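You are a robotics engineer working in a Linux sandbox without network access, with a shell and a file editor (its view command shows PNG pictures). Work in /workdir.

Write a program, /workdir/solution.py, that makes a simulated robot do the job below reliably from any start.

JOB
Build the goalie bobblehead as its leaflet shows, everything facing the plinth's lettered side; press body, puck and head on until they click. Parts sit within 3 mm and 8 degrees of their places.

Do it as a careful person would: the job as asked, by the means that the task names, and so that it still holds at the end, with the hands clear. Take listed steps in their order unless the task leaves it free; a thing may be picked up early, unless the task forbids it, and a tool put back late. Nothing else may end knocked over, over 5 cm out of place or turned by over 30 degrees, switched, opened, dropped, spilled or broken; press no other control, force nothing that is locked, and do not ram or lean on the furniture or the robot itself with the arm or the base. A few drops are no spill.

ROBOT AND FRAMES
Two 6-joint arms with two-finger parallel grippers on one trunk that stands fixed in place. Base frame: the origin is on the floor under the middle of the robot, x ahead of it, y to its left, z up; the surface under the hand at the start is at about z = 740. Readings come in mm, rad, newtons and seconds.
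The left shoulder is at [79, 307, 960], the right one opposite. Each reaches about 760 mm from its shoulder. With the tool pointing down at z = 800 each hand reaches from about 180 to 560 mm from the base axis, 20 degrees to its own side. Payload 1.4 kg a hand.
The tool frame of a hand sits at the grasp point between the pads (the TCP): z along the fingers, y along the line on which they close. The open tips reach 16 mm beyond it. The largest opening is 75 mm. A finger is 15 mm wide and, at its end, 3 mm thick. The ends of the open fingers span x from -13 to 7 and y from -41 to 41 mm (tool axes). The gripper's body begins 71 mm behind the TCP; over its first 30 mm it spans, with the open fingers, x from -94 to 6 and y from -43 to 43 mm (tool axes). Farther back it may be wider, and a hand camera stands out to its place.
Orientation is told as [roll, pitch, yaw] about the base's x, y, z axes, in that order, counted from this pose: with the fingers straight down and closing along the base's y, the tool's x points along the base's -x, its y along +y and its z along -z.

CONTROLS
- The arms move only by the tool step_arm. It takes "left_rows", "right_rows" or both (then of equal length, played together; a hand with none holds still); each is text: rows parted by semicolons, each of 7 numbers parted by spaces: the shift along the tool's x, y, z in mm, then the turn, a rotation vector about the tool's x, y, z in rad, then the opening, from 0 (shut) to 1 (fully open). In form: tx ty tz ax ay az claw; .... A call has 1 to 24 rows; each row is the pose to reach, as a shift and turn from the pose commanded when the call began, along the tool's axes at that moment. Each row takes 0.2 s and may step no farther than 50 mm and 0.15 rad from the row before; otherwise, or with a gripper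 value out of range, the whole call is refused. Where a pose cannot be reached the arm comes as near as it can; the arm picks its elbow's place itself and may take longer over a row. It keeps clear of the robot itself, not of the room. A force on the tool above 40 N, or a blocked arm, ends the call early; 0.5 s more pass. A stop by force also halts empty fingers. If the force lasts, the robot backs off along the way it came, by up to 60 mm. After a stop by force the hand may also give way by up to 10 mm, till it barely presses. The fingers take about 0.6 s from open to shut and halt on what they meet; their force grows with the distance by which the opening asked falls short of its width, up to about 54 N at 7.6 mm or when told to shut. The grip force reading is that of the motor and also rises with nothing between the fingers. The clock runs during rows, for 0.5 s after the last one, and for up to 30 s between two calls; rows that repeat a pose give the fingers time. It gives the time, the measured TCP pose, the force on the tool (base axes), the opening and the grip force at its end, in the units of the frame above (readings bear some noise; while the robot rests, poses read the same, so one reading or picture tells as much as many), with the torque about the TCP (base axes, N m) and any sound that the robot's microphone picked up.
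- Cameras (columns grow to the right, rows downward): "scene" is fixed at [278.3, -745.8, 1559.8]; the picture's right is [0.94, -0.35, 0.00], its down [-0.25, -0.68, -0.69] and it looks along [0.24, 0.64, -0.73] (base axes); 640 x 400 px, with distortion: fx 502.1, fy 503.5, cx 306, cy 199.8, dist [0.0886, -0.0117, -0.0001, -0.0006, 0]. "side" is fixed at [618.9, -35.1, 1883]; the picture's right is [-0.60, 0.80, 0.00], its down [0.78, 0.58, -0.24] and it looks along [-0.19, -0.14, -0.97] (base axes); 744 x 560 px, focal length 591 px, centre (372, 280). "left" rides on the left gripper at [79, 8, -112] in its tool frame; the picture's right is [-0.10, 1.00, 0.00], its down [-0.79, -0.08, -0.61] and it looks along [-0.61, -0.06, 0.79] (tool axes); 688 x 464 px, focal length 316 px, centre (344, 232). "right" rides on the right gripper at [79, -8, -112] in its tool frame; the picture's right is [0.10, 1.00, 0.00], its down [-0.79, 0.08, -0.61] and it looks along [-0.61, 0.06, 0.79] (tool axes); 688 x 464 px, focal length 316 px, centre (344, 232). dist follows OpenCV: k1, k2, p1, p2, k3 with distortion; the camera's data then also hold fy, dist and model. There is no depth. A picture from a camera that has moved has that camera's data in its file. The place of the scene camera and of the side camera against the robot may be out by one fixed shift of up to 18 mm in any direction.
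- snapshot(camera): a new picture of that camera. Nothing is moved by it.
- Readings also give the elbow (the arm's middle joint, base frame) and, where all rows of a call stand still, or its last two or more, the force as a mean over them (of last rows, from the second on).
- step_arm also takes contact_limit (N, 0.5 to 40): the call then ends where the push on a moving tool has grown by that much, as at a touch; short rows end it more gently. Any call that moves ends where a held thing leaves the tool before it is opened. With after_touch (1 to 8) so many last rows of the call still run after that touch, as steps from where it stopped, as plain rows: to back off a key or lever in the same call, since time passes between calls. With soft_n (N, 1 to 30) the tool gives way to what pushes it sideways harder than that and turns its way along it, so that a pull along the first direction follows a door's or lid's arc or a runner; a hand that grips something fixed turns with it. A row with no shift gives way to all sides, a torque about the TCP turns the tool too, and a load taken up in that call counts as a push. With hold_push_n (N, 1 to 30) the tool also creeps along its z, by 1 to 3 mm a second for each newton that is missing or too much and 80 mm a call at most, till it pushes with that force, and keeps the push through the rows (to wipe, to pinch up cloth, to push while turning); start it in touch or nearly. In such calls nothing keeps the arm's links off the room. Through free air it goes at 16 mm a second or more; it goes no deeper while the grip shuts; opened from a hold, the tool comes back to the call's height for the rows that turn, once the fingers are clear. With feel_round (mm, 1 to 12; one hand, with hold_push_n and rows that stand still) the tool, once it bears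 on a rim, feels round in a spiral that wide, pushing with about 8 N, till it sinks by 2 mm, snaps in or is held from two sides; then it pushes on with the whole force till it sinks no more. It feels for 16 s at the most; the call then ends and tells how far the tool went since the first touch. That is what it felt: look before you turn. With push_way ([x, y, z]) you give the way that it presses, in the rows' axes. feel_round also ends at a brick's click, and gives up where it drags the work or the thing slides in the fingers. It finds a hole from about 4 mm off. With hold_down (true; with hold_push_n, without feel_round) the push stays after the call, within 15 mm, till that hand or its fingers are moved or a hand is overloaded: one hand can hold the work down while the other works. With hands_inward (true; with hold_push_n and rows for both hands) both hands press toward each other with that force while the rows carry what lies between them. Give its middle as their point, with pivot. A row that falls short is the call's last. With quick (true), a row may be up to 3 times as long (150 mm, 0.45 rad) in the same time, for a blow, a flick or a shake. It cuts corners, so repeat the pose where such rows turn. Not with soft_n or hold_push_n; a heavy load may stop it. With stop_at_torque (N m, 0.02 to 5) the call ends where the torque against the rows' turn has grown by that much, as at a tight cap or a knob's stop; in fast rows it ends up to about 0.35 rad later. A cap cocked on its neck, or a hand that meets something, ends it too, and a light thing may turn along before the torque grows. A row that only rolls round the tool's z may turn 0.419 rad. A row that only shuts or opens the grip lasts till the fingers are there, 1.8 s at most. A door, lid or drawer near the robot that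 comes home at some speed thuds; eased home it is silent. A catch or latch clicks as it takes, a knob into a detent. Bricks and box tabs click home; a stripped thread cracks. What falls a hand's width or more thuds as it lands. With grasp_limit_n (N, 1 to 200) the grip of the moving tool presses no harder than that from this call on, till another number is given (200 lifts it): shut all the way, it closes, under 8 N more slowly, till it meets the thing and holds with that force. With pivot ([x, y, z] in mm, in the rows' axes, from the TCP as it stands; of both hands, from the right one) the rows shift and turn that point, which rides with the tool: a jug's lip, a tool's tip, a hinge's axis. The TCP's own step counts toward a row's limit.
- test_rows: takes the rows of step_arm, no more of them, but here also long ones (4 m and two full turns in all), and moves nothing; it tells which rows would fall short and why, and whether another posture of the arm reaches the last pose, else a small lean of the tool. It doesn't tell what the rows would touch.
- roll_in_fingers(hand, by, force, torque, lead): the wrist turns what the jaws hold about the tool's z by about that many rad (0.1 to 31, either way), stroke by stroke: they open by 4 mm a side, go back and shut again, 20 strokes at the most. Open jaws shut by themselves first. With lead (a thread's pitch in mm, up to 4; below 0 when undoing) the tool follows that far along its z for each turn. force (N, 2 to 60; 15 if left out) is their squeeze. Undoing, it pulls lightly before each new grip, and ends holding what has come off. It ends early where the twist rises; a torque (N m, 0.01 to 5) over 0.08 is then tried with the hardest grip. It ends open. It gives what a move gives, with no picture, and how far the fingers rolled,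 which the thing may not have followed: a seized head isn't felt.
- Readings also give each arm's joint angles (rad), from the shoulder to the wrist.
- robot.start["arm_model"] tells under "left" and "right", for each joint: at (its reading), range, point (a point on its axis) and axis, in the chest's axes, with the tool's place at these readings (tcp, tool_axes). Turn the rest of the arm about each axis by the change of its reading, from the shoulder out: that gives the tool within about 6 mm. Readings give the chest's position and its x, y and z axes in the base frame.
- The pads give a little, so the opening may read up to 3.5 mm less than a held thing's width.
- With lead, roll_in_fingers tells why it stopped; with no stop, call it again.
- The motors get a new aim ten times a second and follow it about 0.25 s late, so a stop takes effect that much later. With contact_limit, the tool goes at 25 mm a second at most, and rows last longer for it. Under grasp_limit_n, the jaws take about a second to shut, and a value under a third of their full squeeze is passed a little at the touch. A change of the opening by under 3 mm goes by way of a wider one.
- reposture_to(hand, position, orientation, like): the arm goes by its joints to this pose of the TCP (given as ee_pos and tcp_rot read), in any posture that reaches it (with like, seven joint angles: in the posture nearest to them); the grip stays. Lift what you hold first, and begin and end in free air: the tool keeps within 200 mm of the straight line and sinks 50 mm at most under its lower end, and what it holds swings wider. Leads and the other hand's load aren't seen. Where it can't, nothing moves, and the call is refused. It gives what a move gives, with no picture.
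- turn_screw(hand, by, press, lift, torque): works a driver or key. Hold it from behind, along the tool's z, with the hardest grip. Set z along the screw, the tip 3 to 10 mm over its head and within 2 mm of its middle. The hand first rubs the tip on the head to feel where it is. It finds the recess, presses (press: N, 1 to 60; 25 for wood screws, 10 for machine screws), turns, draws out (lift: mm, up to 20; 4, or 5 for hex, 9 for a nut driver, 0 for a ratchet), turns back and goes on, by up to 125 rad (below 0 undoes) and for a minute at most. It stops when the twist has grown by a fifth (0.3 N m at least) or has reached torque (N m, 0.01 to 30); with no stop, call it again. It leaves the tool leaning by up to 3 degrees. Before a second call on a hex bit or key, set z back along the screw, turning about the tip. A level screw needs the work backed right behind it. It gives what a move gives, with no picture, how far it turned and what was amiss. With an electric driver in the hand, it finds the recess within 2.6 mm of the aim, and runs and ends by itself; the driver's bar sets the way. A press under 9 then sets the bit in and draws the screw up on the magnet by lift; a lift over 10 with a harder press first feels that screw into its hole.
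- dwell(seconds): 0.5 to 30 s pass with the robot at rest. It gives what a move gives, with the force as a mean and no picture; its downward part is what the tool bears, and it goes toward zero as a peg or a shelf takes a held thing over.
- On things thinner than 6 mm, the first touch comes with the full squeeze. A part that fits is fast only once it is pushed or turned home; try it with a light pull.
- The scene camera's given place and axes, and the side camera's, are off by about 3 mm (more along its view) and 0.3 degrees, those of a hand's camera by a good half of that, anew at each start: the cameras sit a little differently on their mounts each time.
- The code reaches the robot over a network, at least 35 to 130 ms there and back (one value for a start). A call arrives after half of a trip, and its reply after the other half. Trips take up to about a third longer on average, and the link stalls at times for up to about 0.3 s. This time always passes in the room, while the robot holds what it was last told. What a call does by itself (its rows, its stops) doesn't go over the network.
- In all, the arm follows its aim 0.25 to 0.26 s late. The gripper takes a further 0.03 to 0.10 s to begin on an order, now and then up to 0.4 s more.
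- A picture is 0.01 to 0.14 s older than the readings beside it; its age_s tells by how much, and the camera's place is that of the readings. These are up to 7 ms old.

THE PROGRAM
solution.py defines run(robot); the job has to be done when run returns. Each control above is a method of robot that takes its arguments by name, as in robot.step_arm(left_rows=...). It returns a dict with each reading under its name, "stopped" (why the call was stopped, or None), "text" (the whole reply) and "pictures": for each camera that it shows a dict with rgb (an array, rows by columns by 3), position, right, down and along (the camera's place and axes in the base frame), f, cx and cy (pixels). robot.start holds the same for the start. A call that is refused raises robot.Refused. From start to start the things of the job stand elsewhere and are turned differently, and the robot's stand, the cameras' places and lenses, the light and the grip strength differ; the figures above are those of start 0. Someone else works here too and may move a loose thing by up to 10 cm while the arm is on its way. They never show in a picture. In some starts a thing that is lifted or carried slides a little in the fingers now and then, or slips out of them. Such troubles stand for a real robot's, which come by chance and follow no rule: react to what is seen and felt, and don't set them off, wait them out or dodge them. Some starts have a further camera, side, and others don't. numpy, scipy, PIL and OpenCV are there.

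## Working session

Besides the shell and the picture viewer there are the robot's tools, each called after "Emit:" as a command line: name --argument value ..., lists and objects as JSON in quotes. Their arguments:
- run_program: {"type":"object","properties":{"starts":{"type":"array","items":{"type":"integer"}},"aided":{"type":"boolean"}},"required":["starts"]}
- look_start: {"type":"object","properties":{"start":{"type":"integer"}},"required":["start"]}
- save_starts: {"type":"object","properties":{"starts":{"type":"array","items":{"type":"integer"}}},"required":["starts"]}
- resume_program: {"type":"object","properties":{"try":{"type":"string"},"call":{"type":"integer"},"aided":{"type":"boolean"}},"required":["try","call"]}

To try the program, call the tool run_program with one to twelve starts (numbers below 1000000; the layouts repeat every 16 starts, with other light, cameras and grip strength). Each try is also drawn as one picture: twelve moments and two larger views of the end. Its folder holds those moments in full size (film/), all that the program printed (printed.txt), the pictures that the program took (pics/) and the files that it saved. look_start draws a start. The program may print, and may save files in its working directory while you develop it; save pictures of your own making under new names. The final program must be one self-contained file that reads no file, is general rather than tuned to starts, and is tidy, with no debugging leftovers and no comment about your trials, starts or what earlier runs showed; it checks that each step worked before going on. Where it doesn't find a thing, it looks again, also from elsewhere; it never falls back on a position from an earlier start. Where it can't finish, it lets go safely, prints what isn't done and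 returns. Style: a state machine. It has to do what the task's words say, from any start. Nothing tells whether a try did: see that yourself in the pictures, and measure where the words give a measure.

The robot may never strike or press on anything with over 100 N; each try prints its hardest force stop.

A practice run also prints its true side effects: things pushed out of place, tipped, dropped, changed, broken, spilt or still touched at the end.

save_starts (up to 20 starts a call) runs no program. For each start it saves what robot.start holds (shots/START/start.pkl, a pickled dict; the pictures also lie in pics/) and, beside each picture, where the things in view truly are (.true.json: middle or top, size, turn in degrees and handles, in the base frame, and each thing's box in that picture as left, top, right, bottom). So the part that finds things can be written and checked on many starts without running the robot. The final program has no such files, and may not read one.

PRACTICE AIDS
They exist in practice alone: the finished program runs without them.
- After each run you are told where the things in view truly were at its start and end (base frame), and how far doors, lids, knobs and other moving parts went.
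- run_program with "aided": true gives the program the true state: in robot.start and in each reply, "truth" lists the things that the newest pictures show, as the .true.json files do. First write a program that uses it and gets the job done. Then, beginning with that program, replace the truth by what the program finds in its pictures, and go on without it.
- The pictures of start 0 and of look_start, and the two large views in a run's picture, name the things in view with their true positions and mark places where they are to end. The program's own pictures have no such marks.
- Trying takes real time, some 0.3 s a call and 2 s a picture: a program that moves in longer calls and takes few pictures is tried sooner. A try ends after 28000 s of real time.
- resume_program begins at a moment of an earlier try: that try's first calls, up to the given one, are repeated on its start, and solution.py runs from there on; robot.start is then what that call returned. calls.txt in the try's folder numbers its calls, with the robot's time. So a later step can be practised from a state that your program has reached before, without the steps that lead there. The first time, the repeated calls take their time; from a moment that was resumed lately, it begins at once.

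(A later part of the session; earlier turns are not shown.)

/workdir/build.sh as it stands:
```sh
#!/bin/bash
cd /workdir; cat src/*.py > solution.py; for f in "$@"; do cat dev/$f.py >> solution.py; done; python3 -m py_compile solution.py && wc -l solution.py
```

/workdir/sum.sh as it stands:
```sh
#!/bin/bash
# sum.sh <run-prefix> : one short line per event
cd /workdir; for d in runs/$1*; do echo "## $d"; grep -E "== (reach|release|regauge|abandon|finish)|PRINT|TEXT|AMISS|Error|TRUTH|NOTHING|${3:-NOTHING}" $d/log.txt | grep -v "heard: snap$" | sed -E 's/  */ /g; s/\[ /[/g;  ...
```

```bash
cd /workdir && ./build.sh hooks && cat dev/hooks.py
```

```text
2142 solution.py


# ---- development hooks
import pickle, time, traceback, os, builtins
np.set_printoptions(linewidth=220, suppress=True, precision=2)
LOG = open('log.txt', 'w'); N = dict(call=0, look=0, survey=0); TRUTH = {}; PICKLES = True; T0 = time.process_time()
def say(*a): LOG.write('[%d] ' % N['call'] + ' '.join(map(str, a)) + '\n'); LOG.flush()
def mm(v): return np.r_[np.round(v[:3], 1), np.round(np.degrees(v[3:]), 1)]
class Spy:
    def __init__(s, robot): s.r = robot; s.start = robot.start; s.Refused = robot.Refused; s.last = s.job = None; s.note(robot.start)
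    def note(s, r):
        for t in r.get('truth') or []:
            o = TRUTH.get(t['name']); TRUTH[t['name']] = t
            if o and 'tilt' in t and short(t) and s.job and not (s.job.holding and s.job.leg.part == short(t)) and (np.abs(np.subtract(o['centre'], t['centre'])).max() > 4 or abs(t.get('tilt', 0) - o.get('tilt', 0)) > 9): say('TRUTH', short(t), o['centre'], o['yaw'], '->', t['centre'], t['yaw'], 'tilt', t.get('tilt'), t['foot_top_z'])
    def __getattr__(s, name):
        def call(**k):
            r = getattr(s.r, name)(**k); N['call'] += 1; s.last = {**(s.last or {}), **r}; s.note(r)
            extra = [l for l in r['text'].splitlines() if not l.startswith(('time', 'left_', 'right_', 'chest')) and l.strip() and 'joints allow' not in l and 'stops so far' not in l] if name != 'snapshot' else []
            if extra: say('TEXT', *extra)
            return r
        return call
def short(t):
    for w, n in (('bobblehead plinth','plinth'),('goalie body','body'),('bear head','head'),('backdrop board','backdrop'),('goalie stick','stick'),('tiny puck','puck')):
        if w in t['name']: return n
def overlay(view, belief, camera, names, text):
    names = [n for n in names if n in belief.things()]
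    scene = belief.scene(camera, belief.things()); uv = np.vstack([outline(view, scene, belief.things().index(n)).uv for n in names] + [np.zeros((0, 2))])
    if len(uv) < 2: uv = np.array([[0, 0], view.size], float)
    size = 480; c = (uv.min(0) + uv.max(0)) / 2; s = size / ((uv.max(0) - uv.min(0)).max() + 30); M = np.c_[-np.eye(2) * s, size / 2 + c * s]
    im = cv2.warpAffine((255 * (view.rgb / 255) ** .6).astype(np.uint8), M, (size, size), flags=cv2.INTER_CUBIC)
    for u in uv @ M[:, :2].T + M[:, 2]: cv2.circle(im, tuple((u * 8).astype(int)), 3, (0, 255, 255), -1, cv2.LINE_AA, 3)
    cv2.putText(im, text, (2, 16), 0, .55, (255, 255, 0)); cv2.imwrite('look%03d.jpg' % N['look'], im[..., ::-1], [1, 90])
_look, _again, _steer, _search, _drive, _press = Skills.look, find_again, Skills.steer, search, Arm.drive, Skills.press; SCORES = []; DRIVES = []
def find_again(b, view, cam, name, *a):
    r = _again(b, view, cam, name, *a); SCORES.append('%s %.2f %s' % (name, r[0], mm(untwist(inv(b.pose(name, cam)) @ r[1].pose(name, cam))))); return r
_pic = Skills.picture
def picture(self, arm): N['view'] = _pic(self, arm); return N['view']
Skills.picture = picture
def where(b, n): T = b.pose(n); return '(%.0f,%.0f,%.0f) y%.0f d%s' % (*b.middle(n), np.degrees(heading(T)), str(-T[2, :3].round(2)) if T[2, 2] < .98 else '')
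def search(b, sights, name, odds, upset):
    t = time.process_time()
    if len(sights) > 1 and N.get('sights') is not sights:
        N['sights'] = sights; N['survey'] += 1
        pickle.dump((vars(b), [(s, q, v.rgb.astype(np.uint8), v.tint) for s, q, v in sights]), open('survey%s.pkl' % ('' if N['survey'] == 1 else N['survey']), 'wb'))
    found = _search(b, sights, name, odds, upset); N['look'] += 1
    if len(sights) == 1 and PICKLES: s = sights[0]; pickle.dump((vars(b), s.view.rgb.astype(np.uint8), s.view.tint, s.side, 75, [name]), open('look%03d.pkl' % N['look'], 'wb'))
    if found:
        (score, f), s = found[0]; rival = [o for o, _ in found if np.linalg.norm(o.belief.middle(name) - f.middle(name)) > 70 or np.linalg.norm(untwist(inv(f.pose(name)) @ o.belief.pose(name))[3:]) > .35]
        say('FAR' if len(sights) > 1 else 'NEAR', N['look'], name, '%.2f/%d' % (score, len(agreeing(found, found[0][0], name))), where(f, name), *(('rival %.2f' % rival[0].score, where(rival[0].belief, name)) if rival else ()), '%.0fs' % (time.process_time() - t))
        overlay(s.view, f, s.side + ' camera', f.family(name), '%d %s %.2f' % (N['look'], name, score))
    else: say('NOTHING', N['look'], name)
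    return found
def drive(self, rows, lead, *a):
    q0, c0, lag = self.q, self.command, self.lag.copy(); _drive(self, rows, lead, *a); DRIVES.append((N['call'], self.side, len(rows), q0, c0, rows[-1], self.command, self.q, lag))
Arm.drive = drive
def press(self, arm, part, goal, force):
    h0 = self.height(); _press(self, arm, part, goal, force)
    say('press', force, 'h %.1f -> %.1f' % (h0, self.height()), -self.miss(arm, self.belief.local[part], goal)[:2].round(1), 'F', np.array(arm.reply[arm.side + '_contact_force']))
Skills.press = press
def print(*a):
    say('PRINT', *a)
def look(self, arm, *names, **k):
    N['look'] += 1; SCORES.clear(); b0 = self.belief.moved(); cam = arm.side + ' camera'
    try: return _look(self, arm, *names, **k)
    finally:
        view = N['view']; say('look', N['look'], arm.side[0], *SCORES)
        pickle.dump((vars(b0), view.rgb.astype(np.uint8), view.tint, arm.side, arm.width, names), open('look%03d.pkl' % N['look'], 'wb')) if PICKLES else 0
        overlay(view, self.belief, cam, [m for n in names if n in SHAPES for m in self.belief.family(self.belief.root(n))], '%d %s' % (N['look'], ' '.join(names)))
Skills.look = look
_inp = Job.measure
def measure(self, part, *a):
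    SCORES.clear(); _inp(self, part, *a); say('measure' if part in self.measures else 'AMISS', *SCORES)
Job.measure = measure
def steer(self, arm, point, goal, tol):
    m0, c0 = self.miss(arm, point, goal), N['call']; ok = _steer(self, arm, point, goal, tol); ok or N['call'] - c0 < 3 or say('steer', N['call'] - c0, mm(m0), '->', mm(self.miss(arm, point, goal)), '%.1f' % np.abs(tol @ self.miss(arm, point, goal)).max()); return ok
Skills.steer = steer
_low = Skills.lower
def lower(self, arm, point, d):
    _low(self, arm, point, d); say('lower', mm(untwist(inv(self.mouth()) @ self.belief.pose(self.leg.part))), 'w=%.1f' % arm.width)
Skills.lower = lower
_fin = Arm.fingers
def fingers(self, opening):
    _fin(self, opening); opening or say('shut', self.width)
Arm.fingers = fingers
_ground = Ground.__init__
def ground(self, b, views):
    _ground(self, b, views); cv2.imwrite('ground%d.png' % N['survey'], np.clip(self.height[::-1, ::-1] * .8 + 20 * self.inside[::-1, ::-1], 0, 255).astype(np.uint8))
Ground.__init__ = ground
_leg = Planner.leg
def leg(self, name, *a, **k):
    N['plan'] = N.get('plan', 0) + 1; t = time.process_time(); r = _leg(self, name, *a, **k)
    if not r or self.belief.pose(name)[2, 2] < .95: pickle.dump((vars(self.belief), vars(self.ground), name), open('plan%02d.pkl' % N['plan'], 'wb')); say('plan', N['plan'], name, r and round(r.cost), '%.0fs' % (time.process_time() - t))
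    return r
Planner.leg = leg
def traced(name):
    f = getattr(Job, name)
    def g(self, *a):
        leg = self.leg
        if name == 'reach' or name == 'set_down': more = '%s %s to %s %s z%.0f p%.2f c%.0f' % (leg.side, leg.part, leg.seat.base, '' if leg.seat.depth else '(%.0f,%.0f up%.1f)' % (*leg.seat.pose[:2, 3], leg.seat.pose[2, 2]), leg.grip.hand[2, 3], pitch_of(leg.grip.hand), leg.cost)
        elif name == 'release': more = '%s misses %s' % (leg.part, np.round(self.misses, 1).tolist())
        else: more = 'w=%.1f' % self.arm.width if leg else ''
        say('==', name, 't=%.0f/%.0f' % ((self.robot.last or {'time': 0})['time'], time.process_time() - T0), more)
        return f(self, *a)
    g.__name__ = name; setattr(Job, name, g)
def run(robot):
    for n in 'survey choose reach set_down release recover regauge abandon review finish'.split(): traced(n)
    try: spy = Spy(robot); spy.job = Job(spy); spy.job.run()
    except SystemExit: pass
    except BaseException: say(traceback.format_exc()); builtins.print(traceback.format_exc()[-150:])
    pickle.dump(DRIVES, open('drives.pkl', 'wb'))
```

Emit:
run_program --starts '[39,40,41,42,43]'

```text
start 39: the program ran to its end; ended at 478 s after 238 calls; force stops 0; side effects: none; picture: runs/025_start39/film.png
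truly, at the start (base frame, mm): backdrop board middle [307.0, -394.0, 791.0], turned -123.0 degrees; goalie stick middle [364.0, -307.0, 787.0], turned -123.0 degrees; goalie body middle [460.0, -253.0, 786.0], turned 105.0 degrees; tiny puck middle [414.0, 28.0, 745.0], turned -165.0 degrees; polar bear head middle [236.0, -170.0, 772.0], turned 12.0 degrees; neck spring middle [454.0, -254.0, 855.0], turned to -0.0 degrees (shut 0.0, open 10.0); slotted rest middle [333.0, -354.0, 748.0], turned -123.0 degrees; bobblehead plinth middle [405.0, -100.0, 752.0], turned -90.0 degrees; yellow button cap middle [380.0, 220.0, 749.0], turned -90.0 degrees; battery cover middle [460.0, 200.0, 758.0], turned -90.0 degrees; blue battery middle [380.0, 288.0, 765.0], turned -90.0 degrees; goalie bobblehead leaflet middle [636.0, -56.0, 873.0], turned -90.0 degrees; blue battery middle [445.0, 288.0, 765.0], turned -90.0 degrees; thumb nut middle [380.0, 350.0, 747.0], turned -90.0 degrees
truly, at the end (base frame, mm): backdrop board middle [438.0, -100.0, 791.0], turned -90.0 degrees; goalie stick middle [373.0, -89.0, 789.0], turned -90.0 degrees; goalie body middle [399.0, -100.0, 798.0], turned -90.0 degrees; polar bear head middle [403.0, -100.0, 884.0], turned 0.0 degrees; slotted rest middle [333.0, -353.0, 748.0], turned -123.0 degrees; thumb nut middle [380.0, 350.0, 747.0], turned -90.0 degrees; blue battery middle [380.0, 288.0, 765.0], turned -90.0 degrees; goal light base middle [420.0, 537.0, 769.0], turned -90.0 degrees; thumb nut middle [445.0, 350.0, 747.0], turned -90.0 degrees; blue battery middle [445.0, 288.0, 765.0], turned -90.0 degrees; yellow button cap middle [380.0, 220.0, 749.0], turned -90.0 degrees; neck spring middle [405.0, -100.0, 866.0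], turned to 0.8 degrees (shut 0.0, open 10.0); battery cover middle [460.0, 200.0, 758.0], turned -90.0 degrees
truly, parts that move: neck spring turns from 0 (shut) to 10 (open) degrees: -0 at the start, -5.2 to 1.2 on the way, 0.8 at the end

start 40: the program ran to its end; ended at 522 s after 273 calls; force stops 0; side effects: none; picture: runs/025_start40/film.png
truly, at the start (base frame, mm): backdrop board middle [503.0, -487.0, 791.0], turned -83.0 degrees; goalie stick middle [492.0, -384.0, 787.0], turned -83.0 degrees; goalie body middle [486.0, -62.0, 786.0], turned -106.0 degrees; tiny puck middle [525.0, -153.0, 745.0], turned -179.0 degrees; polar bear head middle [511.0, 44.0, 772.0], turned 146.0 degrees; neck spring middle [491.0, -63.0, 855.0], turned to -0.0 degrees (shut 0.0, open 10.0); slotted rest middle [498.0, -439.0, 748.0], turned -83.0 degrees; yellow button cap middle [580.0, 170.0, 749.0], turned -90.0 degrees; blue battery middle [580.0, 238.0, 765.0], turned -90.0 degrees; bobblehead plinth middle [605.0, -150.0, 752.0], turned -90.0 degrees; battery cover middle [660.0, 150.0, 758.0], turned -90.0 degrees
truly, at the end (base frame, mm): backdrop board middle [639.0, -151.0, 791.0], turned -90.0 degrees; goalie stick middle [573.0, -139.0, 789.0], turned -90.0 degrees; goalie body middle [599.0, -150.0, 798.0], turned -90.0 degrees; tiny puck middle [575.0, -183.0, 763.0], turned -147.0 degrees; polar bear head middle [603.0, -150.0, 883.0], turned -1.0 degrees; slotted rest middle [497.0, -439.0, 748.0], turned -84.0 degrees
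truly, parts that move: neck spring turns from 0 (shut) to 10 (open) degrees: -0 at the start, -9.7 to 1.7 on the way, 1.1 at the end

start 41: the program ran to its end; ended at 502 s after 264 calls; force stops 0; side effects: none; picture: runs/025_start41/film.png
truly, at the start (base frame, mm): backdrop board middle [546.0, -523.0, 791.0], turned -99.0 degrees; goalie stick middle [562.0, -421.0, 787.0], turned -99.0 degrees; goalie body middle [397.0, -146.0, 786.0], turned -17.0 degrees; tiny puck middle [521.0, -30.0, 745.0], turned -20.0 degrees; polar bear head middle [391.0, -328.0, 772.0], turned 30.0 degrees; neck spring middle [399.0, -141.0, 855.0], turned to -0.0 degrees (shut 0.0, open 10.0); small cherry jar middle [15.0, -522.0, 773.0], turned 180.0 degrees; bobblehead plinth middle [555.0, -150.0, 752.0], turned -90.0 degrees; slotted rest middle [553.0, -476.0, 748.0], turned -99.0 degrees; small sage tin middle [15.0, -612.0, 768.0], turned 180.0 degrees; yellow button cap middle [530.0, 170.0, 749.0], turned -90.0 degrees; mini ginger ale can middle [-85.0, -522.0, 784.0], turned 180.0 degrees; blue battery middle [530.0, 238.0, 765.0], turned -90.0 degrees; battery cover middle [610.0, 150.0, 758.0], turned -90.0 degrees
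truly, at the end (base frame, mm): backdrop board middle [588.0, -151.0, 791.0], turned -91.0 degrees; goalie stick middle [523.0, -139.0, 789.0], turned -91.0 degrees; goalie body middle [549.0, -151.0, 798.0], turned -90.0 degrees; tiny puck middle [525.0, -183.0, 763.0], turned -20.0 degrees; polar bear head middle [553.0, -151.0, 883.0], turned -1.0 degrees; small cherry jar middle [15.0, -522.0, 773.0], turned 180.0 degrees; small sage tin middle [15.0, -612.0, 768.0], turned 180.0 degrees; mini ginger ale can middle [-85.0, -522.0, 784.0], turned 180.0 degrees; thumb nut middle [530.0, 300.0, 747.0], turned -90.0 degrees; slotted rest middle [555.0, -460.0, 748.0], turned -103.0 degrees; goal light base middle [570.0, 487.0, 769.0], turned -90.0 degrees; blue battery middle [530.0, 238.0, 765.0], turned -90.0 degrees
truly, parts that move: neck spring turns from 0 (shut) to 10 (open) degrees: -0 at the start, -10 to 1.4 on the way, 1.4 at the end

start 42: the program ran to its end; ended at 408 s after 202 calls; force stops 0; side effects: none; picture: runs/025_start42/film.png
truly, at the start (base frame, mm): backdrop board middle [503.0, -459.0, 791.0], turned -51.0 degrees; goalie stick middle [438.0, -379.0, 787.0], turned -51.0 degrees; goalie body middle [509.0, -36.0, 786.0], turned -20.0 degrees; tiny puck middle [371.0, -153.0, 745.0], turned 17.0 degrees; polar bear head middle [338.0, -256.0, 772.0], turned -57.0 degrees; neck spring middle [511.0, -31.0, 855.0], turned to -0.0 degrees (shut 0.0, open 10.0); yellow button cap middle [430.0, 120.0, 749.0], turned -90.0 degrees; blue battery middle [430.0, 188.0, 765.0], turned -90.0 degrees; battery cover middle [510.0, 100.0, 758.0], turned -90.0 degrees; bobblehead plinth middle [455.0, -200.0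, 752.0], turned -90.0 degrees; slotted rest middle [473.0, -422.0, 748.0], turned -51.0 degrees; blue battery middle [495.0, 188.0, 765.0], turned -90.0 degrees; thumb nut middle [430.0, 250.0, 747.0], turned -90.0 degrees; thumb nut middle [495.0, 250.0, 747.0], turned -90.0 degrees
truly, at the end (base frame, mm): backdrop board middle [488.0, -201.0, 791.0], turned -90.0 degrees; goalie stick middle [423.0, -190.0, 789.0], turned -90.0 degrees; goalie body middle [448.0, -201.0, 798.0], turned -90.0 degrees; tiny puck middle [425.0, -234.0, 763.0], turned 78.0 degrees; polar bear head middle [452.0, -201.0, 884.0], turned 0.0 degrees; neck spring middle [454.0, -201.0, 866.0], turned to 0.9 degrees (shut 0.0, open 10.0); goal light base middle [470.0, 437.0, 769.0], turned -90.0 degrees; slotted rest middle [473.0, -421.0, 748.0], turned -52.0 degrees; thumb nut middle [430.0, 250.0, 747.0], turned -90.0 degrees; blue battery middle [430.0, 188.0, 765.0], turned -90.0 degrees; thumb nut middle [495.0, 250.0, 747.0], turned -90.0 degrees; bobblehead plinth middle [454.0, -201.0, 752.0], turned -90.0 degrees; blue battery middle [495.0, 188.0, 765.0], turned -90.0 degrees; small cherry jar middle [-85.0, -572.0, 773.0], turned 180.0 degrees
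truly, parts that move: neck spring turns from 0 (shut) to 10 (open) degrees: -0 at the start, -3.6 to 1.2 on the way, 0.9 at the end

start 43: the program ran to its end; ended at 423 s after 210 calls; force stops 0; side effects: none; picture: runs/025_start43/film.png
truly, at the start (base frame, mm): backdrop board middle [408.0, -442.0, 791.0], turned -73.0 degrees; goalie stick middle [378.0, -343.0, 787.0], turned -73.0 degrees; goalie body middle [505.0, -445.0, 786.0], turned -55.0 degrees; tiny puck middle [420.0, -87.0, 745.0], turned -3.0 degrees; polar bear head middle [425.0, -592.0, 772.0], turned 22.0 degrees; yellow button cap middle [430.0, 120.0, 749.0], turned -90.0 degrees; blue battery middle [430.0, 188.0, 765.0], turned -90.0 degrees; battery cover middle [510.0, 100.0, 758.0], turned -90.0 degrees; small sage tin middle [-85.0, -662.0, 768.0], turned 180.0 degrees; bobblehead plinth middle [455.0, -200.0, 752.0], turned -90.0 degrees; blue battery middle [495.0, 188.0, 765.0], turned -90.0 degrees; slotted rest middle [394.0, -396.0, 748.0], turned -73.0 degrees; thumb nut middle [430.0, 250.0, 747.0], turned -90.0 degrees; neck spring middle [509.0, -442.0, 855.0], turned to -0.0 degrees (shut 0.0, open 10.0); thumb nut middle [495.0, 250.0, 747.0], turned -90.0 degrees; chilling stone box middle [-135.0, -742.0, 758.0], turned 180.0 degrees
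truly, at the end (base frame, mm): backdrop board middle [489.0, -201.0, 791.0], turned -90.0 degrees; goalie stick middle [423.0, -188.0, 789.0], turned -91.0 degrees; goalie body middle [449.0, -200.0, 798.0], turned -90.0 degrees; tiny puck middle [425.0, -233.0, 763.0], turned -4.0 degrees; polar bear head middle [453.0, -200.0, 884.0], turned -1.0 degrees; slotted rest middle [393.0, -396.0, 748.0], turned -73.0 degrees; neck spring middle [455.0, -200.0, 866.0], turned to 1.1 degrees (shut 0.0, open 10.0); goal light base middle [470.0, 437.0, 769.0], turned -90.0 degrees; thumb nut middle [430.0, 250.0, 747.0], turned -90.0 degrees; bobblehead plinth middle [454.0, -200.0, 752.0], turned -90.0 degrees; blue battery middle [430.0, 188.0, 765.0], turned -90.0 degrees; thumb nut middle [495.0, 250.0, 747.0], turned -90.0 degrees; blue battery middle [495.0, 188.0, 765.0], turned -90.0 degrees
truly, parts that move: neck spring turns from 0 (shut) to 10 (open) degrees: -0 at the start, -9.9 to 2.6 on the way, 1.1 at the end
```

```bash
cd /workdir && ./sum.sh 025 160
```

```text
## runs/025_start39
[22] right backdrop z68 p0.10 c14|[67] right body to world (320,120 up1.0) z68 p0.85 c25|[90] left body z70 p0.55 c12|[122] right stick z81 p0.40 c17|[156] right puck z20 p0.70 c23|[191] right head z46 p0.25 c13|[234] AMISS puck 0.36 [-1.8 0.6 8.5 1.8 -1.6 -0.]|[236] == finish t=469/190  backdrop 0.3mm 0.8d body 0.4mm 0.8d stick 0.4mm 0.6d puck 0.1mm 1.1d head 0.6mm 0.5d|
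## runs/025_start40
[21] right backdrop z51 p0.70 c13|[67] right body z70 p0.55 c12|[100] right stick z80 p0.55 c17|[149] stick misses [[0.2, 0.0, -0.1]]|[154] right puck z20 p0.70 c23|[195] left head to world (440,80 up1.0) z46 p0.40 c25|[224] right head z45 p0.70 c13|[272] == finish t=512/187  backdrop 0.6mm 0.8d body 0.4mm 0.6d stick 0.9mm 0.5d puck 0.5mm 1.4d head 0.9mm 0.9d|
## runs/025_start41
[22] right backdrop z82 p0.40 c16|[44] grasp: the backdrop is not in the fingers as it should be|[50] right body to world (600,-280 up1.0) z70 p0.55 c24|[72] right backdrop z52 p0.55 c12|[119] right body z70 p0.55 c12|[152] right stick z81 p0.40 c17|[186] right puck z20 p0.70 c25|[220] right head z45 p0.55 c12|[263] == finish t=493/193  backdrop 0.9mm 0.4d body 0.7mm 0.4d stick 0.4mm 0.7d puck 0.3mm 1.2d head 0.4mm 1.4d|
## runs/025_start42
[22] right backdrop z52 p0.40 c12|[62] right body z70 p0.55 c12|[92] right stick z81 p0.40 c17|[124] right puck z20 p0.70 c23|[161] right head z46 p0.40 c12|[199] AMISS puck 0.52 [2.1 0.9 6.9 0.8 1.5 0.]|[201] == finish t=401/174  backdrop 0.8mm 0.4d body 0.2mm 0.5d stick 1.9mm 0.8d puck 0.3mm 1.2d head 0.5mm 0.5d|
## runs/025_start43
[21] right backdrop z52 p0.40 c12|[57] right body z70 p0.55 c12|[87] right stick z81 p0.40 c16|[126] right puck z20 p0.70 c24|[161] right head z46 p0.40 c12|[209] == finish t=414/172  backdrop 0.6mm 0.3d body 0.1mm 0.5d stick 2.4mm 0.7d puck 0.3mm 1.8d head 0.5mm 1.0d|
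```

View /workdir/runs/025_start39/film.png

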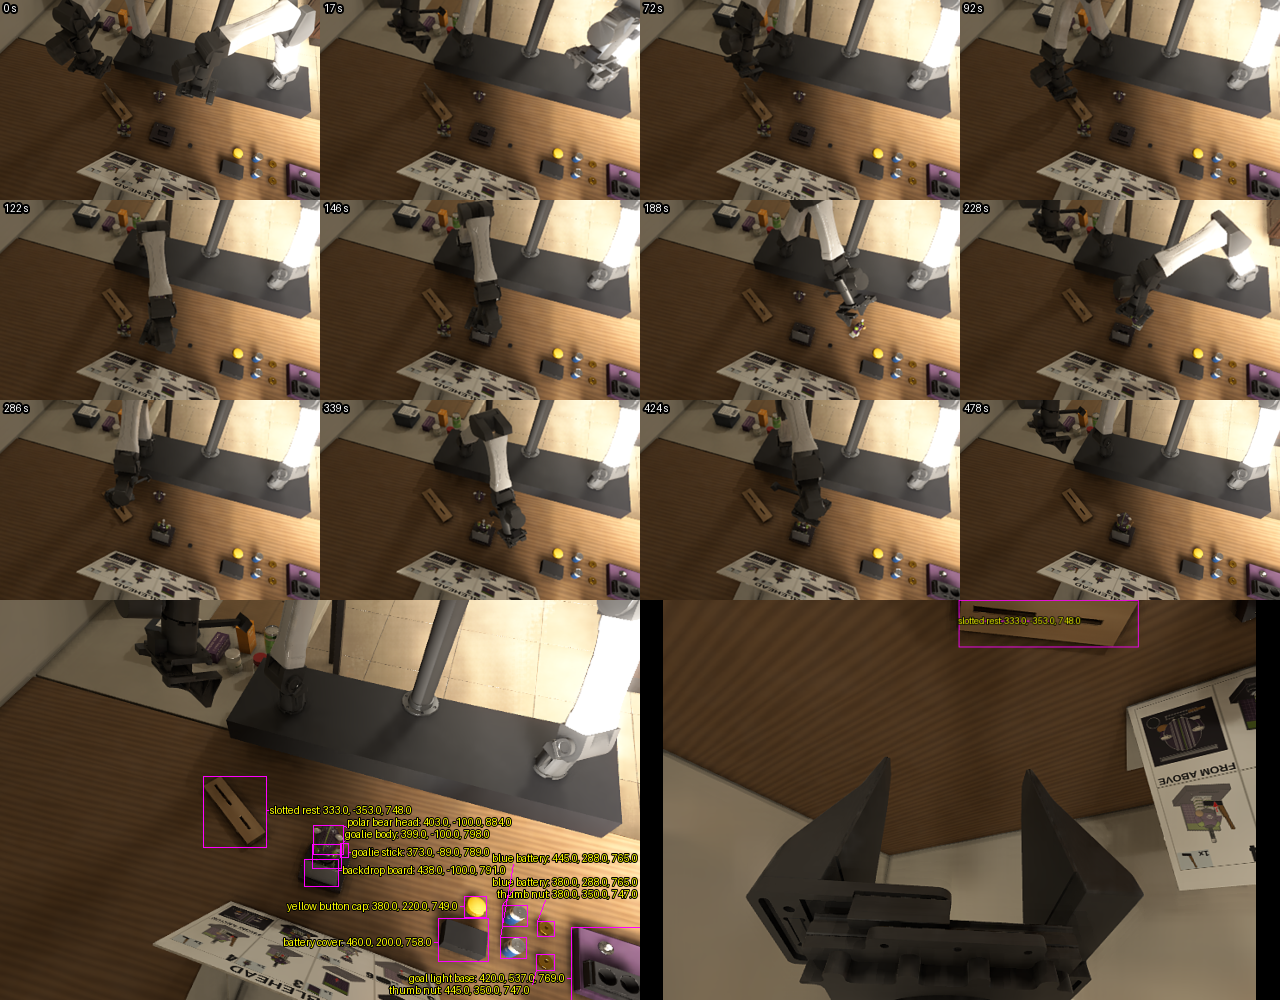

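```bash
cd /workdir && ls runs | tr '\n' ' '; echo; grep -l "left the tool" runs/*/log.txt runs/*/printed.txt 2>/dev/null; for f in $(grep -l "left the tool" runs/*/log.txt); do echo "## $f"; grep -B4 -A6 "TEXT.*left the tool" $f | cut -c1-170; done | head -120
```

```text
002_start7 003_start7 004_start7 005_start4 006_start14 006_start9 007_start21 007_start23 007_start30 008_start16 008_start31 009_start5 010_start5 011_start5 012_start1 012_start15 012_start2 013_start1 014_start1 014_start2 015_start1 015_start2 015_start5 016_start0 016_start3 016_start6 016_start8 017_start10 017_start11 017_start3 017_start4 017_start7 017_start9 018_start10 018_start11 018_start3 018_start4 018_start7 018_start9 019_start12 019_start13 019_start14 019_start15 020_start18 020_start19 020_start32 020_start47 021_start17 021_start63 022_start63 023_start63 024_start20 024_start22 024_start37 024_start63 025_start39 025_start40 025_start41 025_start42 025_start43 
runs/014_start1/log.txt
runs/016_start0/log.txt
runs/016_start6/log.txt
runs/019_start12/log.txt
runs/022_start63/log.txt
runs/024_start63/log.txt
## runs/014_start1/log.txt
[62] == reach ['body'] t=111 right body to plinth z86 p0.25 c14 [0. 0.]
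[65] look 13 body 0.74 [-0.8 -0.1 -0.  -0.1  0.2  0.2]
[67] look 14 body 0.71 [-0.   0.5  0.1 -0.   0.   0. ]
[70] look 15 body 0.70 [ 0.2  0.3  0.4 -0.1  0.   0. ]
[72] TEXT stopped in row 6 (right hand): the held thing left the tool; the commanded pose is now the measured one ['stopped in row 6 (right hand): the held thing left the
[73] PRINT grasp: the right arm was stopped: stopped in row 6 (right hand): the held thing left the tool; the commanded pose is now the measured one
[73] == recover ['body'] t=134 w=7.0
## runs/016_start0/log.txt
[69] look 16 body 0.63 [ 0.2 -0.9 -0.9  0.2 -0.1 -0.1]
[70] shut 58.5
[72] look 17 body 0.61 [-0.1 -0.5 -0.3 -0.2 -0.2 -0.2]
[74] TRUTH polar bear head [464.0, -165.0, 772.0] 158.0 -> [320.0, -210.0, 763.0] -22.0 tilt 80 [723.0, 802.0]
[74] TEXT heard: thud stopped in row 18 (left hand): the held thing left the tool; the commanded pose is now the measured one
[75] PRINT carry: the left arm was stopped: stopped in row 18 (left hand): the held thing left the tool; the commanded pose is now the measured one
[75] == recover ['body'] t=154 w=0.0
[77] == survey ['body'] t=159
[93] PRINT survey: the right hand is held up
[93] == recover ['body'] t=191
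[93] == survey ['body'] t=191
## runs/016_start6/log.txt
[63] look 15 body 0.66 [-0.1 -0.2  0.2  0.  -0.   0.2]
[66] steer 3 [-4.5 -1.5  1.2  0.3 -0.1 -0.6] -> [-1.  -0.2  0.1 -0.  -0.5  0.2] 0.5
[69] look 16 body 0.69 [ 0.2 -0.1  0.1 -0.  -0.   0.1]
[70] shut 58.1
[71] TEXT stopped in row 8 (right hand): the held thing left the tool; the commanded pose is now the measured one
[72] PRINT grasp: the right arm was stopped: stopped in row 8 (right hand): the held thing left the tool; the commanded pose is now the measured one
[72] == recover ['body'] t=139 w=0.0
[74] == survey ['body'] t=143
[91] recognise 17 plinth 0.75 [ 558. -199.] -90
[91] == choose ['body'] t=174
[93] recognise 18 body 0.32 [ 294. -200.] -14
## runs/019_start12/log.txt
[137] look 38 body 0.64 [ 0.1 -0.   0.  -0.   0.  -0. ]
[141] steer 3 [-2.1  1.2 -0.8 -0.1  0.1  0.1] -> [-0.3  0.5  0.1  0.1  0.5  0. ] 0.4
[143] look 39 body 0.63 [ 0.1  0.3  0.  -0.  -0.  -0. ]
[144] shut 58.2
[145] TEXT stopped in row 8 (right hand): the held thing left the tool; the commanded pose is now the measured one
[147] PRINT grasp: the right arm was stopped: stopped in row 8 (right hand): the held thing left the tool; the commanded pose is now the measured one
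[147] == recover t=289/133 w=0.0
[149] == choose t=293/133 w=74.9
[149] == survey t=293/133 
[163] FAR 40 body 0.61/1 (538,-327,758) y-171 d[-0.01  1.   -0.  ] rival 0.55 (578,-144,780) y-42 d[-0.97 -0.22 -0.14] 103s
[163] == choose t=317/239 
## runs/022_start63/log.txt
[147] == regauge t=314/137 w=70.4
[150] look 39 r plinth 0.72 [ 0.4  0.7  0.6  0.2 -0.1 -0.1]
[151] look 40 r backdrop 0.86 [  3.9   0.9 -10.5   0.4  -2.3   0.5]
[151] plan 8 backdrop 39 0s
[152] TEXT stopped in row 20 (right hand): the held thing left the tool; the commanded pose is now the measured one
[154] PRINT carry: the right arm was stopped: stopped in row 20 (right hand): the held thing left the tool; the commanded pose is now the measured one
[154] == recover t=332/140 w=0.0
[156] == choose t=336/140 w=75.0
[156] == survey t=336/140 
[171] FAR 41 backdrop 0.82/5 (539,242,792) y-37 d rival 0.84 (353,480,746) y41 d[ 0.39 -0.92 -0.04] 28s
[171] == choose t=366/171 
## runs/024_start63/log.txt
[321] look 94 l head 0.69 [ 1.1 -0.5  0.1 -0.1 -0.1 -0.1]
[323] look 95 l head 0.71 [ 0.2  0.  -0.  -0.1 -0.1 -0.1]
[328] look 96 l head 0.69 [-0.  -0.1 -0.4 -0.1 -0.1 -0. ]
[329] shut 46.1
[330] TEXT stopped in row 11 (left hand): the held thing left the tool; the commanded pose is now the measured one
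[332] PRINT grasp: the left arm was stopped: stopped in row 11 (left hand): the held thing left the tool; the commanded pose is now the measured one
[332] == recover t=610/187 w=0.1
[334] == choose t=614/187 w=74.6
[334] == survey t=614/187 
[347] FAR 97 head 0.74/4 (365,365,773) y-35 d rival 0.55 (748,219,773) y126 d 53s
[347] == choose t=636/242 
```

```bash
cd /workdir && sed -n '/\[22\] == reach/,/\[72\]/p' runs/025_start41/log.txt | cut -c1-170 | head -40; cat dev/job.py dev/plan.py dev/looks.py dev/ed.py
```

```text
[22] == reach t=73/90 right backdrop to plinth  z82 p0.40 c16
[24] look 8 r rest 0.79 [ 0.2  1.   0.7  0.  -0.2 -0.1] backdrop 0.89 [ 0.  -0.2  0.1 -0.  -0.  -0. ]
[26] look 9 r rest 0.77 [ 0.4  0.1 -0.1  0.  -0.1 -0.1] backdrop 0.85 [ 0.  -0.1  0.1 -0.  -0.  -0. ]
[39] steer 9 [-0.9  1.5  2.6 -0.1 -0.  -0.1] -> [-1.2  0.1 -2.5  0.5 -0.1 -0.2] 1.3
[40] look 10 r rest 0.51 [-0.4  0.1 -0.2  0.  -0.1 -0. ] backdrop 0.87 [ 0.3  0.7  0.3  8.5 -0.  -0.1]
[43] look 11 r rest 0.43 [-1.8  0.   0.2 -0.2  0.   0.1] backdrop 0.72 [-1.1 -0.4  2.  -4.6  1.2 -1.1]
[44] shut 0.0
[44] PRINT grasp: the backdrop is not in the fingers as it should be
[44] == recover t=112/98 w=0.0
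[46] == choose t=116/98 w=74.5
[48] look 12 r rest 0.59 [-13.9  -1.   -0.5  -0.2  -0.1  -4.5] backdrop 0.93 [ 0.8 -0.9 -1.1 -9.6 -1.2  0.6]
[50] NEAR 13 body 0.64/1 (408,-149,808) y-17 d 1s
[50] == reach t=125/102 right body to world (600,-280 up1.0) z70 p0.55 c24
[52] look 14 r body 0.65 [ 1.5  1.1  0.7  0.  -0.1 -0.1]
[54] look 15 r body 0.64 [-0.   0.4  0.1 -0.   0.  -0.1]
[59] look 16 r body 0.63 [ 0.3 -0.1  0.  -0.  -0.  -0.1]
[60] shut 58.3
[62] look 17 r body 0.63 [-0.5 -0.1 -0.  -0.3 -0.  -0.2]
[62] == set_down t=144/105 right body to world (600,-280 up1.0) z70 p0.55 c24
[64] look 18 r body 0.60 [-0. -0.  0.  0.  0. -0.]
[67] lower [-0.7 -5.5  0.6 -1.4 -0.   0.1] w=58.3
[68] == release t=156/106 body misses []
[70] == choose t=160/106 w=75.2
[72] look 19 r rest 0.81 [-0.7 -1.1 -0.3 -0.2  0.   0. ] backdrop 0.93 [-0.  -0.1  0.  -0.1 -0.   0.1]
exec(open('/workdir/dev/lib2.py').read())
def fake_job(run,n):
    b,view,side,names=load_look(run,n); _,sights=load_survey(run)
    j=Job(Fake(int(run.split('start')[1])%16)); j.belief=b; j.ground=Ground(b,cameras(b,sights)); j.doubts.clear()
    for s,a in j.arms.items(): a.q=b.joints[s]
    return j,view,side
exec(open('/workdir/dev/lib2.py').read())
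def load_plan(run,n):
    d=sorted(glob.glob('/workdir/runs/%s*'%run))[-1]; vb,vg,name=pickle.load(open(d+'/plan%02d.pkl'%n,'rb'))
    b=Belief.__new__(Belief); b.__dict__.update(vb); g=Ground.__new__(Ground); g.__dict__.update(vg); return b,g,name
def why(b,g,name,k=8):
    P=Planner(b,g,[]); T=b.pose(name); print(name,T[:3,3],-T[2,:3],np.degrees(heading(T))); rows=[]
    for side in SIDES:
        room=Room(b,g,side,[name],parked=True); bare=Room(b,None,side,[name],parked=True)
        for grip in grips(name,bool(T[2,2]<.95)):
            e=P.effort(name,side,grip,T[None])[0]
            if np.isfinite(e):
                hands=[T@backed(grip,d) for d in np.linspace(0,grip.gate+25,4)]; Q=b.posture(side,np.array(hands+[shift(z=z)@hands[0] for z in(15,35)])); S=hand_spheres(grip.opening)
                rows.append((room.clearance(Q,S).min(),bare.clearance(Q,S).min(),LINKAGE.margin(Q).min(),e,side,grip.hand[2,3],pitch_of(grip.hand),pitch_of(hands[0])))
    print(len(rows),'reachable')
    for r in sorted(rows,reverse=True)[:k]: print('gap %.1f (no ground %.1f) m%.2f e%.1f %s z%.0f p%.2f world p%.2f'%r)
if __name__=='__main__' and len(sys.argv)>2: why(*load_plan(sys.argv[1],int(sys.argv[2])))
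import sys,glob,cv2,numpy as np
d=sorted(glob.glob('/workdir/runs/%s*'%sys.argv[1]))[-1]; ns=[]
for a in sys.argv[2:]:
    lo,*hi=map(int,a.split('-')); ns+=range(lo,(hi or [lo])[0]+1)
ims=[i for i in(cv2.imread(d+'/look%03d.jpg'%n) for n in ns) if i is not None]; n=len(ims); cols=min(n,3 if n<=6 else 4 if n<=12 else 6); s=480 if n<=6 else 380 if n<=12 else 270
W=np.zeros((s*((n+cols-1)//cols),s*cols,3),np.uint8)
for j,i in enumerate(ims): W[j//cols*s:j//cols*s+s,j%cols*s:j%cols*s+s]=cv2.resize(i,(s,s),interpolation=cv2.INTER_AREA)
cv2.imwrite('/tmp/looks.png',W)
def sub(f,a,b,n=1):
    f='/workdir/'+f; s=open(f).read(); assert s.count(a)==n,(f,a,s.count(a)); open(f,'w').write(s.replace(a,b))
def between(f,a,b,new):
    f='/workdir/'+f; s=open(f).read(); i=s.index(a); j=s.index(b,i+1) if b else len(s); open(f,'w').write(s[:i]+new+s[j:])
```

```bash
cd /workdir && cat src/c_vision.py
```

```text
# ---------------------------------------------------------------- pictures

# Each paint is a blend of two Gaussians: mean and spread of warmth, purpleness and log brightness,
# all measured against the table. The last two rows are for the table and for everything else.
COLOURS = np.array([
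    [(-.16, .24, -.6, .17, .10, .6), (-.32, .51, -.7, .12, .22, .5)],
    [(0.0, -.32, .1, .18, .14, .45), (.50, -.74, -.3, .25, .20, .4)],
    [(-.10, -.01, -.1, .10, .04, .4), (-.28, -.02, .6, .08, .03, .4)],
    [(-.35, .03, -.6, .09, .05, .55), (-.04, .08, -1.5, .18, .08, .6)],
    [(-.18, 0.0, -.3, .10, .03, .4), (-.36, -.01, .3, .09, .04, .4)],
    [(.33, -.05, -.3, .13, .04, .35), (.58, -.12, -.6, .13, .05, .4)],
    [(.35, -.09, -.2, .14, .04, .45), (.15, -.05, .2, .10, .03, .3)],
    [(0.0, .17, -1.5, .18, .09, .5), (-.36, .08, -.2, .08, .08, .7)],
    [(-.38, .04, -.6, .07, .05, .8), (-.33, .17, -1.7, .12, .10, .7)],
    [(-.24, -.01, .3, .13, .03, .5), (-.24, .07, -.7, .12, .07, .6)],
    [(.02, 0.0, 0.0, .08, .025, .2), (.05, 0.0, -.2, .14, .035, .5)],
    [(-.25, -.02, .5, .14, .04, .5), (-.10, 0.0, -.4, .35, .25, .9)]], np.float32)
FINGER_HULLS = np.array([
    [(7, 0, 16), (7, 3, 16), (-2, 0, 16), (-14, 0, 1), (-55, 1, -35), (7, 26, -48), (3, 27, -70), (3, 1, -70)],
    [(-55, 1, -35), (-94, 1, -44), (-94, 1, -70), (3, 1, -70), (3, 27, -70), (3, 27, -58), (3, 1, -58), (-55, 20, -50)]])
FINGER_RIM = np.array([(-42, 1.8, -24), (-14, -0.8, 1), (-2, -0.65, 14.1), (7, -0.3, 14.1), (7, 2.3, 14.1),
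                       (7, 7.0, -12.2), (7, 19.5, -42)])
PALM_HULL = np.array(list(itertools.product((6, -94), (-46, 46), (-56, -120))))
Outline = namedtuple('Outline', 'points uv normal paints')
LINE = -2    # in place of the paints beside an edge, for a thin light line


def sample(image, uv):
    uv = np.asarray(uv, np.float32)
    return cv2.remap(image, uv[..., 0], uv[..., 1], cv2.INTER_LINEAR, borderMode=cv2.BORDER_REPLICATE)


def blur(image, sigma):
    return cv2.GaussianBlur(image, (0, 0), sigma)


def contrast(a, b):
    """The step between two colours, with a change of hue counting threefold, and that per brightness."""
    mean, step = (a + b) / 2, b - a
    along = (step * unit(mean + 5)).sum(-1)
    size = np.sqrt(np.maximum(9 * (step ** 2).sum(-1) - 8 * along ** 2, 0))
    return size, size / (mean.mean(-1) + 12)


def paint_odds(colour):
    """For each paint, the chance that a pixel shows it and not the background; last, that it is the table."""
    mean, spread = COLOURS[..., :3].reshape(-1, 3), COLOURS[..., 3:].reshape(-1, 3)
    square = colour ** 2 @ spread.T ** -2 - 2 * colour @ (mean / spread ** 2).T + ((mean / spread) ** 2).sum(1)
    density = np.exp(-0.5 * np.minimum(square, 60)) / spread.prod(1)
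    density = density[..., ::2] + density[..., 1::2]
    table, other = 0.7 * density[..., -2:-1], 0.3 * density[..., -1:] + 0.01
    return np.concatenate([density[..., :-2] / (density[..., :-2] + table + other), table / (table + other)], -1)


class View:
    """A picture, its colours measured against the table's, and where the hand is not in the way."""

    def __init__(self, picture, table_tint=None):
        self.rgb = picture['rgb'].astype(np.float32)
        self.f, self.centre = picture['f'], np.array([picture['cx'], picture['cy']]) - 0.5
        self.clear = np.ones(self.rgb.shape[:2], np.float32)
        colour = np.log(blur(self.rgb, 0.8) + 3) @ np.float32([[.57, .82, .333], [.25, -1.39, .333], [-.82, .57, .333]])
        tint = colour[::4, ::4, :2].reshape(-1, 2)
        self.tint, spread = ((0.6, 0.09), 0.25) if table_tint is None else (table_tint, 0.1)
        for spread in (spread, 0.12, 0.08):
            weight = np.exp(-0.5 * ((tint - self.tint) ** 2).sum(1) / spread ** 2)
            self.tint = (weight @ tint + 300 * np.array(self.tint)) / (weight.sum() + 300)
        colour[..., :2] -= self.tint
        wood = np.exp(-0.5 * (colour[::8, ::8, :2] ** 2).sum(-1) / 0.08 ** 2) + 1e-4
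        colour[..., 2] -= cv2.resize(blur(wood * colour[::8, ::8, 2], 8) / blur(wood, 8), self.size)
        self.colour = colour

    @property
    def size(self):
        return self.rgb.shape[1::-1]

    def odds(self):
        return paint_odds(self.colour)

    def pixels(self, step=1):
        return np.dstack(np.meshgrid(*(np.arange(0, n, step) for n in self.size)))

    def project(self, points):
        return points[..., :2] / np.maximum(points[..., 2:], 1) * self.f + self.centre

    def rays(self, uv):
        return np.c_[(uv - self.centre) / self.f, np.ones(len(uv))]

    def shows(self, uv):
        inside = ((uv >= 2) & (uv < np.array(self.size) - 3)).all(-1)
        x, y = (uv * inside[..., None]).round().astype(int).T
        return inside & (self.clear[y, x].T > 0.5)

    def hide_hand(self, mount, opening):
        fingers = [(hull + [0, opening / 2, 0]) * [1, side, 1] for hull in FINGER_HULLS for side in (-1, 1)]
        for hull in [PALM_HULL, *fingers]:
            corners = self.project(apply(inv(mount), hull)).round().astype(np.int32)
            cv2.fillConvexPoly(self.clear, cv2.convexHull(corners), 0)
        self.clear = cv2.erode(self.clear, np.ones((5, 5), np.uint8))

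    def window(self, middle, half, zoom):
        """The square round a pixel, made smaller by the factor zoom."""
        part, n = copy.copy(self), int(half / zoom) + 1
        part.f, part.centre = self.f / zoom, (self.centre - middle) / zoom + n
        to_part = np.c_[np.eye(2) / zoom, n - middle / zoom]
        for name, soften, border in (('rgb', 0.6, 1), ('colour', 0.3, 1), ('clear', 0.01, 0)):
            image = blur(getattr(self, name), soften * zoom)
            setattr(part, name, cv2.warpAffine(image, to_part, (2 * n + 1, 2 * n + 1), borderMode=border))
        return part


def cast(scene, rays):
    """Nearest hits of a camera's rays in a list of (shape, pose): depth, which shape, solid, face, paint."""
    depth, hits = np.full(len(rays), np.inf), np.full((4, len(rays)), -1)
    for i, (shape, T) in enumerate(scene):
        d, solid, face = shape.cast(-T[:3, 3] @ T[:3, :3], rays @ T[:3, :3])
        k = d < depth
        depth[k], hits[:, k] = d[k], np.array([np.full(len(d), i), solid, face, shape.paint[solid]])[:, k]
    return depth, *hits


def normals(view, T, points, tangent):
    return unit(view.project(apply(T, points + 0.01 * tangent)) - view.project(apply(T, points)))[:, ::-1] * [1, -1]


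def outline(view, scene, index, spacing=2.5):
    """The visible edges of one shape of a scene, with the paints on their two sides (-1: unknown)."""
    shape, T = scene[index]
    eye = inv(T)[:3, 3]
    points, tangent, solid = shape.rims(eye, spacing * np.linalg.norm(eye - shape.middle) / view.f)
    seen = apply(T, points)
    uv, normal = view.project(seen), normals(view, T, points, tangent)
    k = np.flatnonzero(view.shows(uv) & (seen[:, 2] > 20))
    k = k[cast(scene, view.rays(uv[k]))[0] > seen[k, 2] - 0.4]
    beside = np.vstack([uv[k] + pixels * normal[k] for pixels in (-0.7, 0.7, -3, 3)])
    _, owner, hit, face, paint = (a.reshape(4, -1) for a in cast(scene, view.rays(beside)))
    own = (owner == index) & (hit == solid[k])
    crease = own.all(0) & (face[0] != face[1])    # one that is close to a rim cannot be told from it
    keep = own[:2].any(0) & ((paint[0] != paint[1]) | (owner[0] != owner[1]) | crease)
    k = k[keep]
    return Outline(points[k], uv[k], normal[k], paint[:2, keep].T)


def with_net(view, scene, index, edges):
    """A backdrop's outline together with the lines of its net, where they show apart."""
    T = scene[index][1]
    points = np.linspace(NET[:, 0], NET[:, 1], 24).reshape(-1, 3)
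    tangent = np.tile(unit(NET[:, 1] - NET[:, 0]), (24, 1))
    seen, normal = apply(T, points), normals(view, T, points, tangent)
    uv = view.project(seen)
    apart = np.abs(((view.project(apply(T, points + 8 * np.abs(tangent[:, ::-1]))) - uv) * normal).sum(1))
    k = view.shows(uv) & (apart > 6) & (cast(scene, view.rays(uv))[0] > seen[:, 2] - 0.4)
    return Outline(*map(np.concatenate, zip(edges, (points[k], uv[k], normal[k], np.full((k.sum(), 2), LINE)))))


def match(view, edges, sigma):
    """How far along its normal each edge lies in the picture, and how well it shows (0 to 1)."""
    t = np.arange(-int(2.5 * sigma) - 3, int(2.5 * sigma) + 3.1, 0.5)
    uv = edges.uv[:, None] + t[:, None] * edges.normal[:, None]
    rgb, odds = sample(view.rgb, uv), paint_odds(sample(view.colour, uv))
    strength, size = contrast(rgb[:, :-4], rgb[:, 4:])[1], contrast(rgb[:, :-4] ** 1.5, rgb[:, 4:] ** 1.5)[0]
    line, light = edges.paints[:, 0] == LINE, rgb[..., 1]
    size[line] = np.maximum(2 * light[:, 2:-2] - light[:, :-4] - light[:, 4:], 0)[line]
    strength[line] = 2 * size[line] / (light[line, 2:-2] + 12)
    left, mid, right, t, each = size[:, :-2], size[:, 1:-1], size[:, 2:], t[3:-3], np.arange(len(uv))
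    merit = ((mid >= left) & (mid > right)) * (strength / (strength + 0.2))[:, 1:-1]
    first, second = (odds[each, :, paint] * (paint >= 0)[:, None] for paint in edges.paints.T)
    change = (first - second)[:, :-6] - (first - second)[:, 6:]
    best = each, (merit * np.exp(1.5 * change.clip(-1, 1) - 0.5 * (t / sigma) ** 2)).argmax(1)
    vertex = (left - right)[best] / (2 * (left - 2 * mid + right)[best] - 1e-6)
    return t[best[1]] + 0.5 * np.clip(vertex, -0.5, 0.5), merit[best]


def pixel_jacobian(view, T, points, normal):
    """How edge points move along their normals in the picture when their shape moves in its own axes."""
    seen, normal = apply(T, points), np.broadcast_to(normal, (len(points), 2))
    pull = np.c_[normal, -(normal * seen[:, :2] / seen[:, 2:]).sum(1)] * view.f / seen[:, 2:] @ T[:3, :3]
    return np.c_[pull, np.cross(points, pull)]


class Finder:
    """Searches the piece of a picture where a group of shapes may be, by colours and edges together."""
    PAINTS = len(COLOURS) - 1

    def __init__(self, view, group, spread, others=()):
        self.spread, self.random = spread + 1e-8 * np.eye(6), np.random.default_rng(0)
        points = np.vstack([apply(T, shape.corners) for shape, T in group])
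        uv = view.project(points).clip(-40, np.array(view.size) + 40)
        centre, radius = (uv.min(0) + uv.max(0)) / 2, np.ptp(uv, axis=0).max() / 2
        J = self.flow(view, group[0][1], points.mean(0, keepdims=True))[0]
        doubt = min(np.sqrt(np.diag(J @ spread @ J.T).max()), 150)
        zoom = max(1, radius / 55, doubt / 25)
        self.view = view.window(centre, radius + 3 * doubt + 8 * zoom, zoom)
        pixels = self.view.pixels()
        hidden = cast(others, self.view.rays(pixels.reshape(-1, 2)))[0] < points[:, 2].mean()
        self.clear = self.view.clear * ~hidden.reshape(pixels.shape[:2])
        self.view.clear = np.ones_like(self.clear)
        steps = [1.3 * np.array([np.cos(a), np.sin(a)]) for a in np.arange(8) * np.pi / 8]
        edge = np.dstack([contrast(*(sample(self.view.rgb, pixels + s * step) for s in (-1, 1)))[1] for step in steps])
        edge = edge / (edge + 0.25)
        cues = np.dstack([2 * paint_odds(self.view.colour) - 1, 2 * edge - 1.4 * np.roll(edge, 4, axis=2) - 0.2])
        self.cues = [blur(cues * self.clear[..., None], sigma) for sigma in (2.2, 1.2, 0.7, 0.3)]

    @staticmethod
    def flow(view, T, points):
        return np.stack([pixel_jacobian(view, T, apply(inv(T), points), axis) for axis in np.eye(2)], 1)

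    def template(self, group):
        """The cues that the group should show, as rows of point, pixel, cue and weight."""
        edges = [outline(self.view, group, i) for i in range(len(group))]
        points = np.vstack([apply(T, e.points) for (_, T), e in zip(group, edges)])
        _, uv, normal, paints = map(np.concatenate, zip(*edges))
        way = (np.arctan2(normal[:, 1], normal[:, 0]) * 8 / np.pi).round() % 8
        outward = normal * np.where(paints[:, :1] < 0, -2.5, 2.5)
        pixels = self.random.uniform(uv.min(0), uv.max(0), (700, 2)) if len(uv) else uv
        depth, *_, paint = cast(group, self.view.rays(pixels))
        kinds = ((np.c_[points, uv, self.PAINTS + way], 0.5),
                 (np.c_[points, uv + outward, paints.max(1)][paints.min(1) < 0], -0.2),
                 (np.c_[self.view.rays(pixels) * depth.clip(0, 1e4)[:, None], pixels, paint][paint >= 0], 0.3))
        kinds = [(self.random.permutation(rows)[:160], weight) for rows, weight in kinds]
        return np.vstack([np.c_[rows, np.full(len(rows), weight / max(len(rows), 8))] for rows, weight in kinds])

    def search(self, group, draws=2000):
        """Shifts the group within its doubt. Returns the best score and the first shape's pose there."""
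        rows, T = self.template(group), group[0][1]
        if len(rows) < 20:
            return 0.0, T
        root = np.linalg.cholesky(self.spread)
        flow = (self.flow(self.view, T, rows[:, :3]) @ root).reshape(-1, 6)
        z = 1.3 * self.random.standard_normal((draws, 6))
        for cues, reach in zip(self.cues, (2.0, 1.0, 0.5, 0.5)):
            uv = rows[:, 3:5] + (z @ flow.T).reshape(len(z), -1, 2)
            x, y = (uv + 0.5).clip(0, len(cues) - 1).astype(int).transpose(2, 0, 1)
            share = np.maximum(self.clear[y, x] @ np.abs(rows[:, 6]), 0.45)
            score = cues[y, x, rows[:, 5].astype(int)] @ rows[:, 6] * 1.1 / (share + 0.1) - 0.003 * (z ** 2).sum(1)
            order = np.argsort(-score)[:int(10 * reach)]
            best, jitter = z[order[0]], np.linalg.cholesky(inv(np.eye(6) + flow.T @ flow / len(rows) / reach ** 2))
            z = np.r_[z[order], self.random.choice(z[order], draws // 3) + self.random.normal(size=(draws // 3, 6)) @ jitter.T]
        return score.max(), T @ twist(root @ best)


def finger_outline(view, T, opening):
    """The silhouettes of the two fingers, for a hand whose pose before the camera is T."""
    pieces = []
    for side in (-1, 1):
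        rim = (FINGER_RIM + [0, opening / 2, 0]) * [1, side, 1]
        for a, b in zip(rim, rim[1:]):
            t = np.linspace(0, 1, int(np.linalg.norm(b - a) / 1.6) + 2)[1:-1, None]
            pieces.append((a + t * (b - a), (b - a) * np.ones_like(t), np.tile([BLACK, -1][::side], t.shape)))
    points, tangent, paints = map(np.vstack, zip(*pieces))
    return Outline(points, view.project(apply(T, points)), normals(view, T, points, tangent), paints)
```

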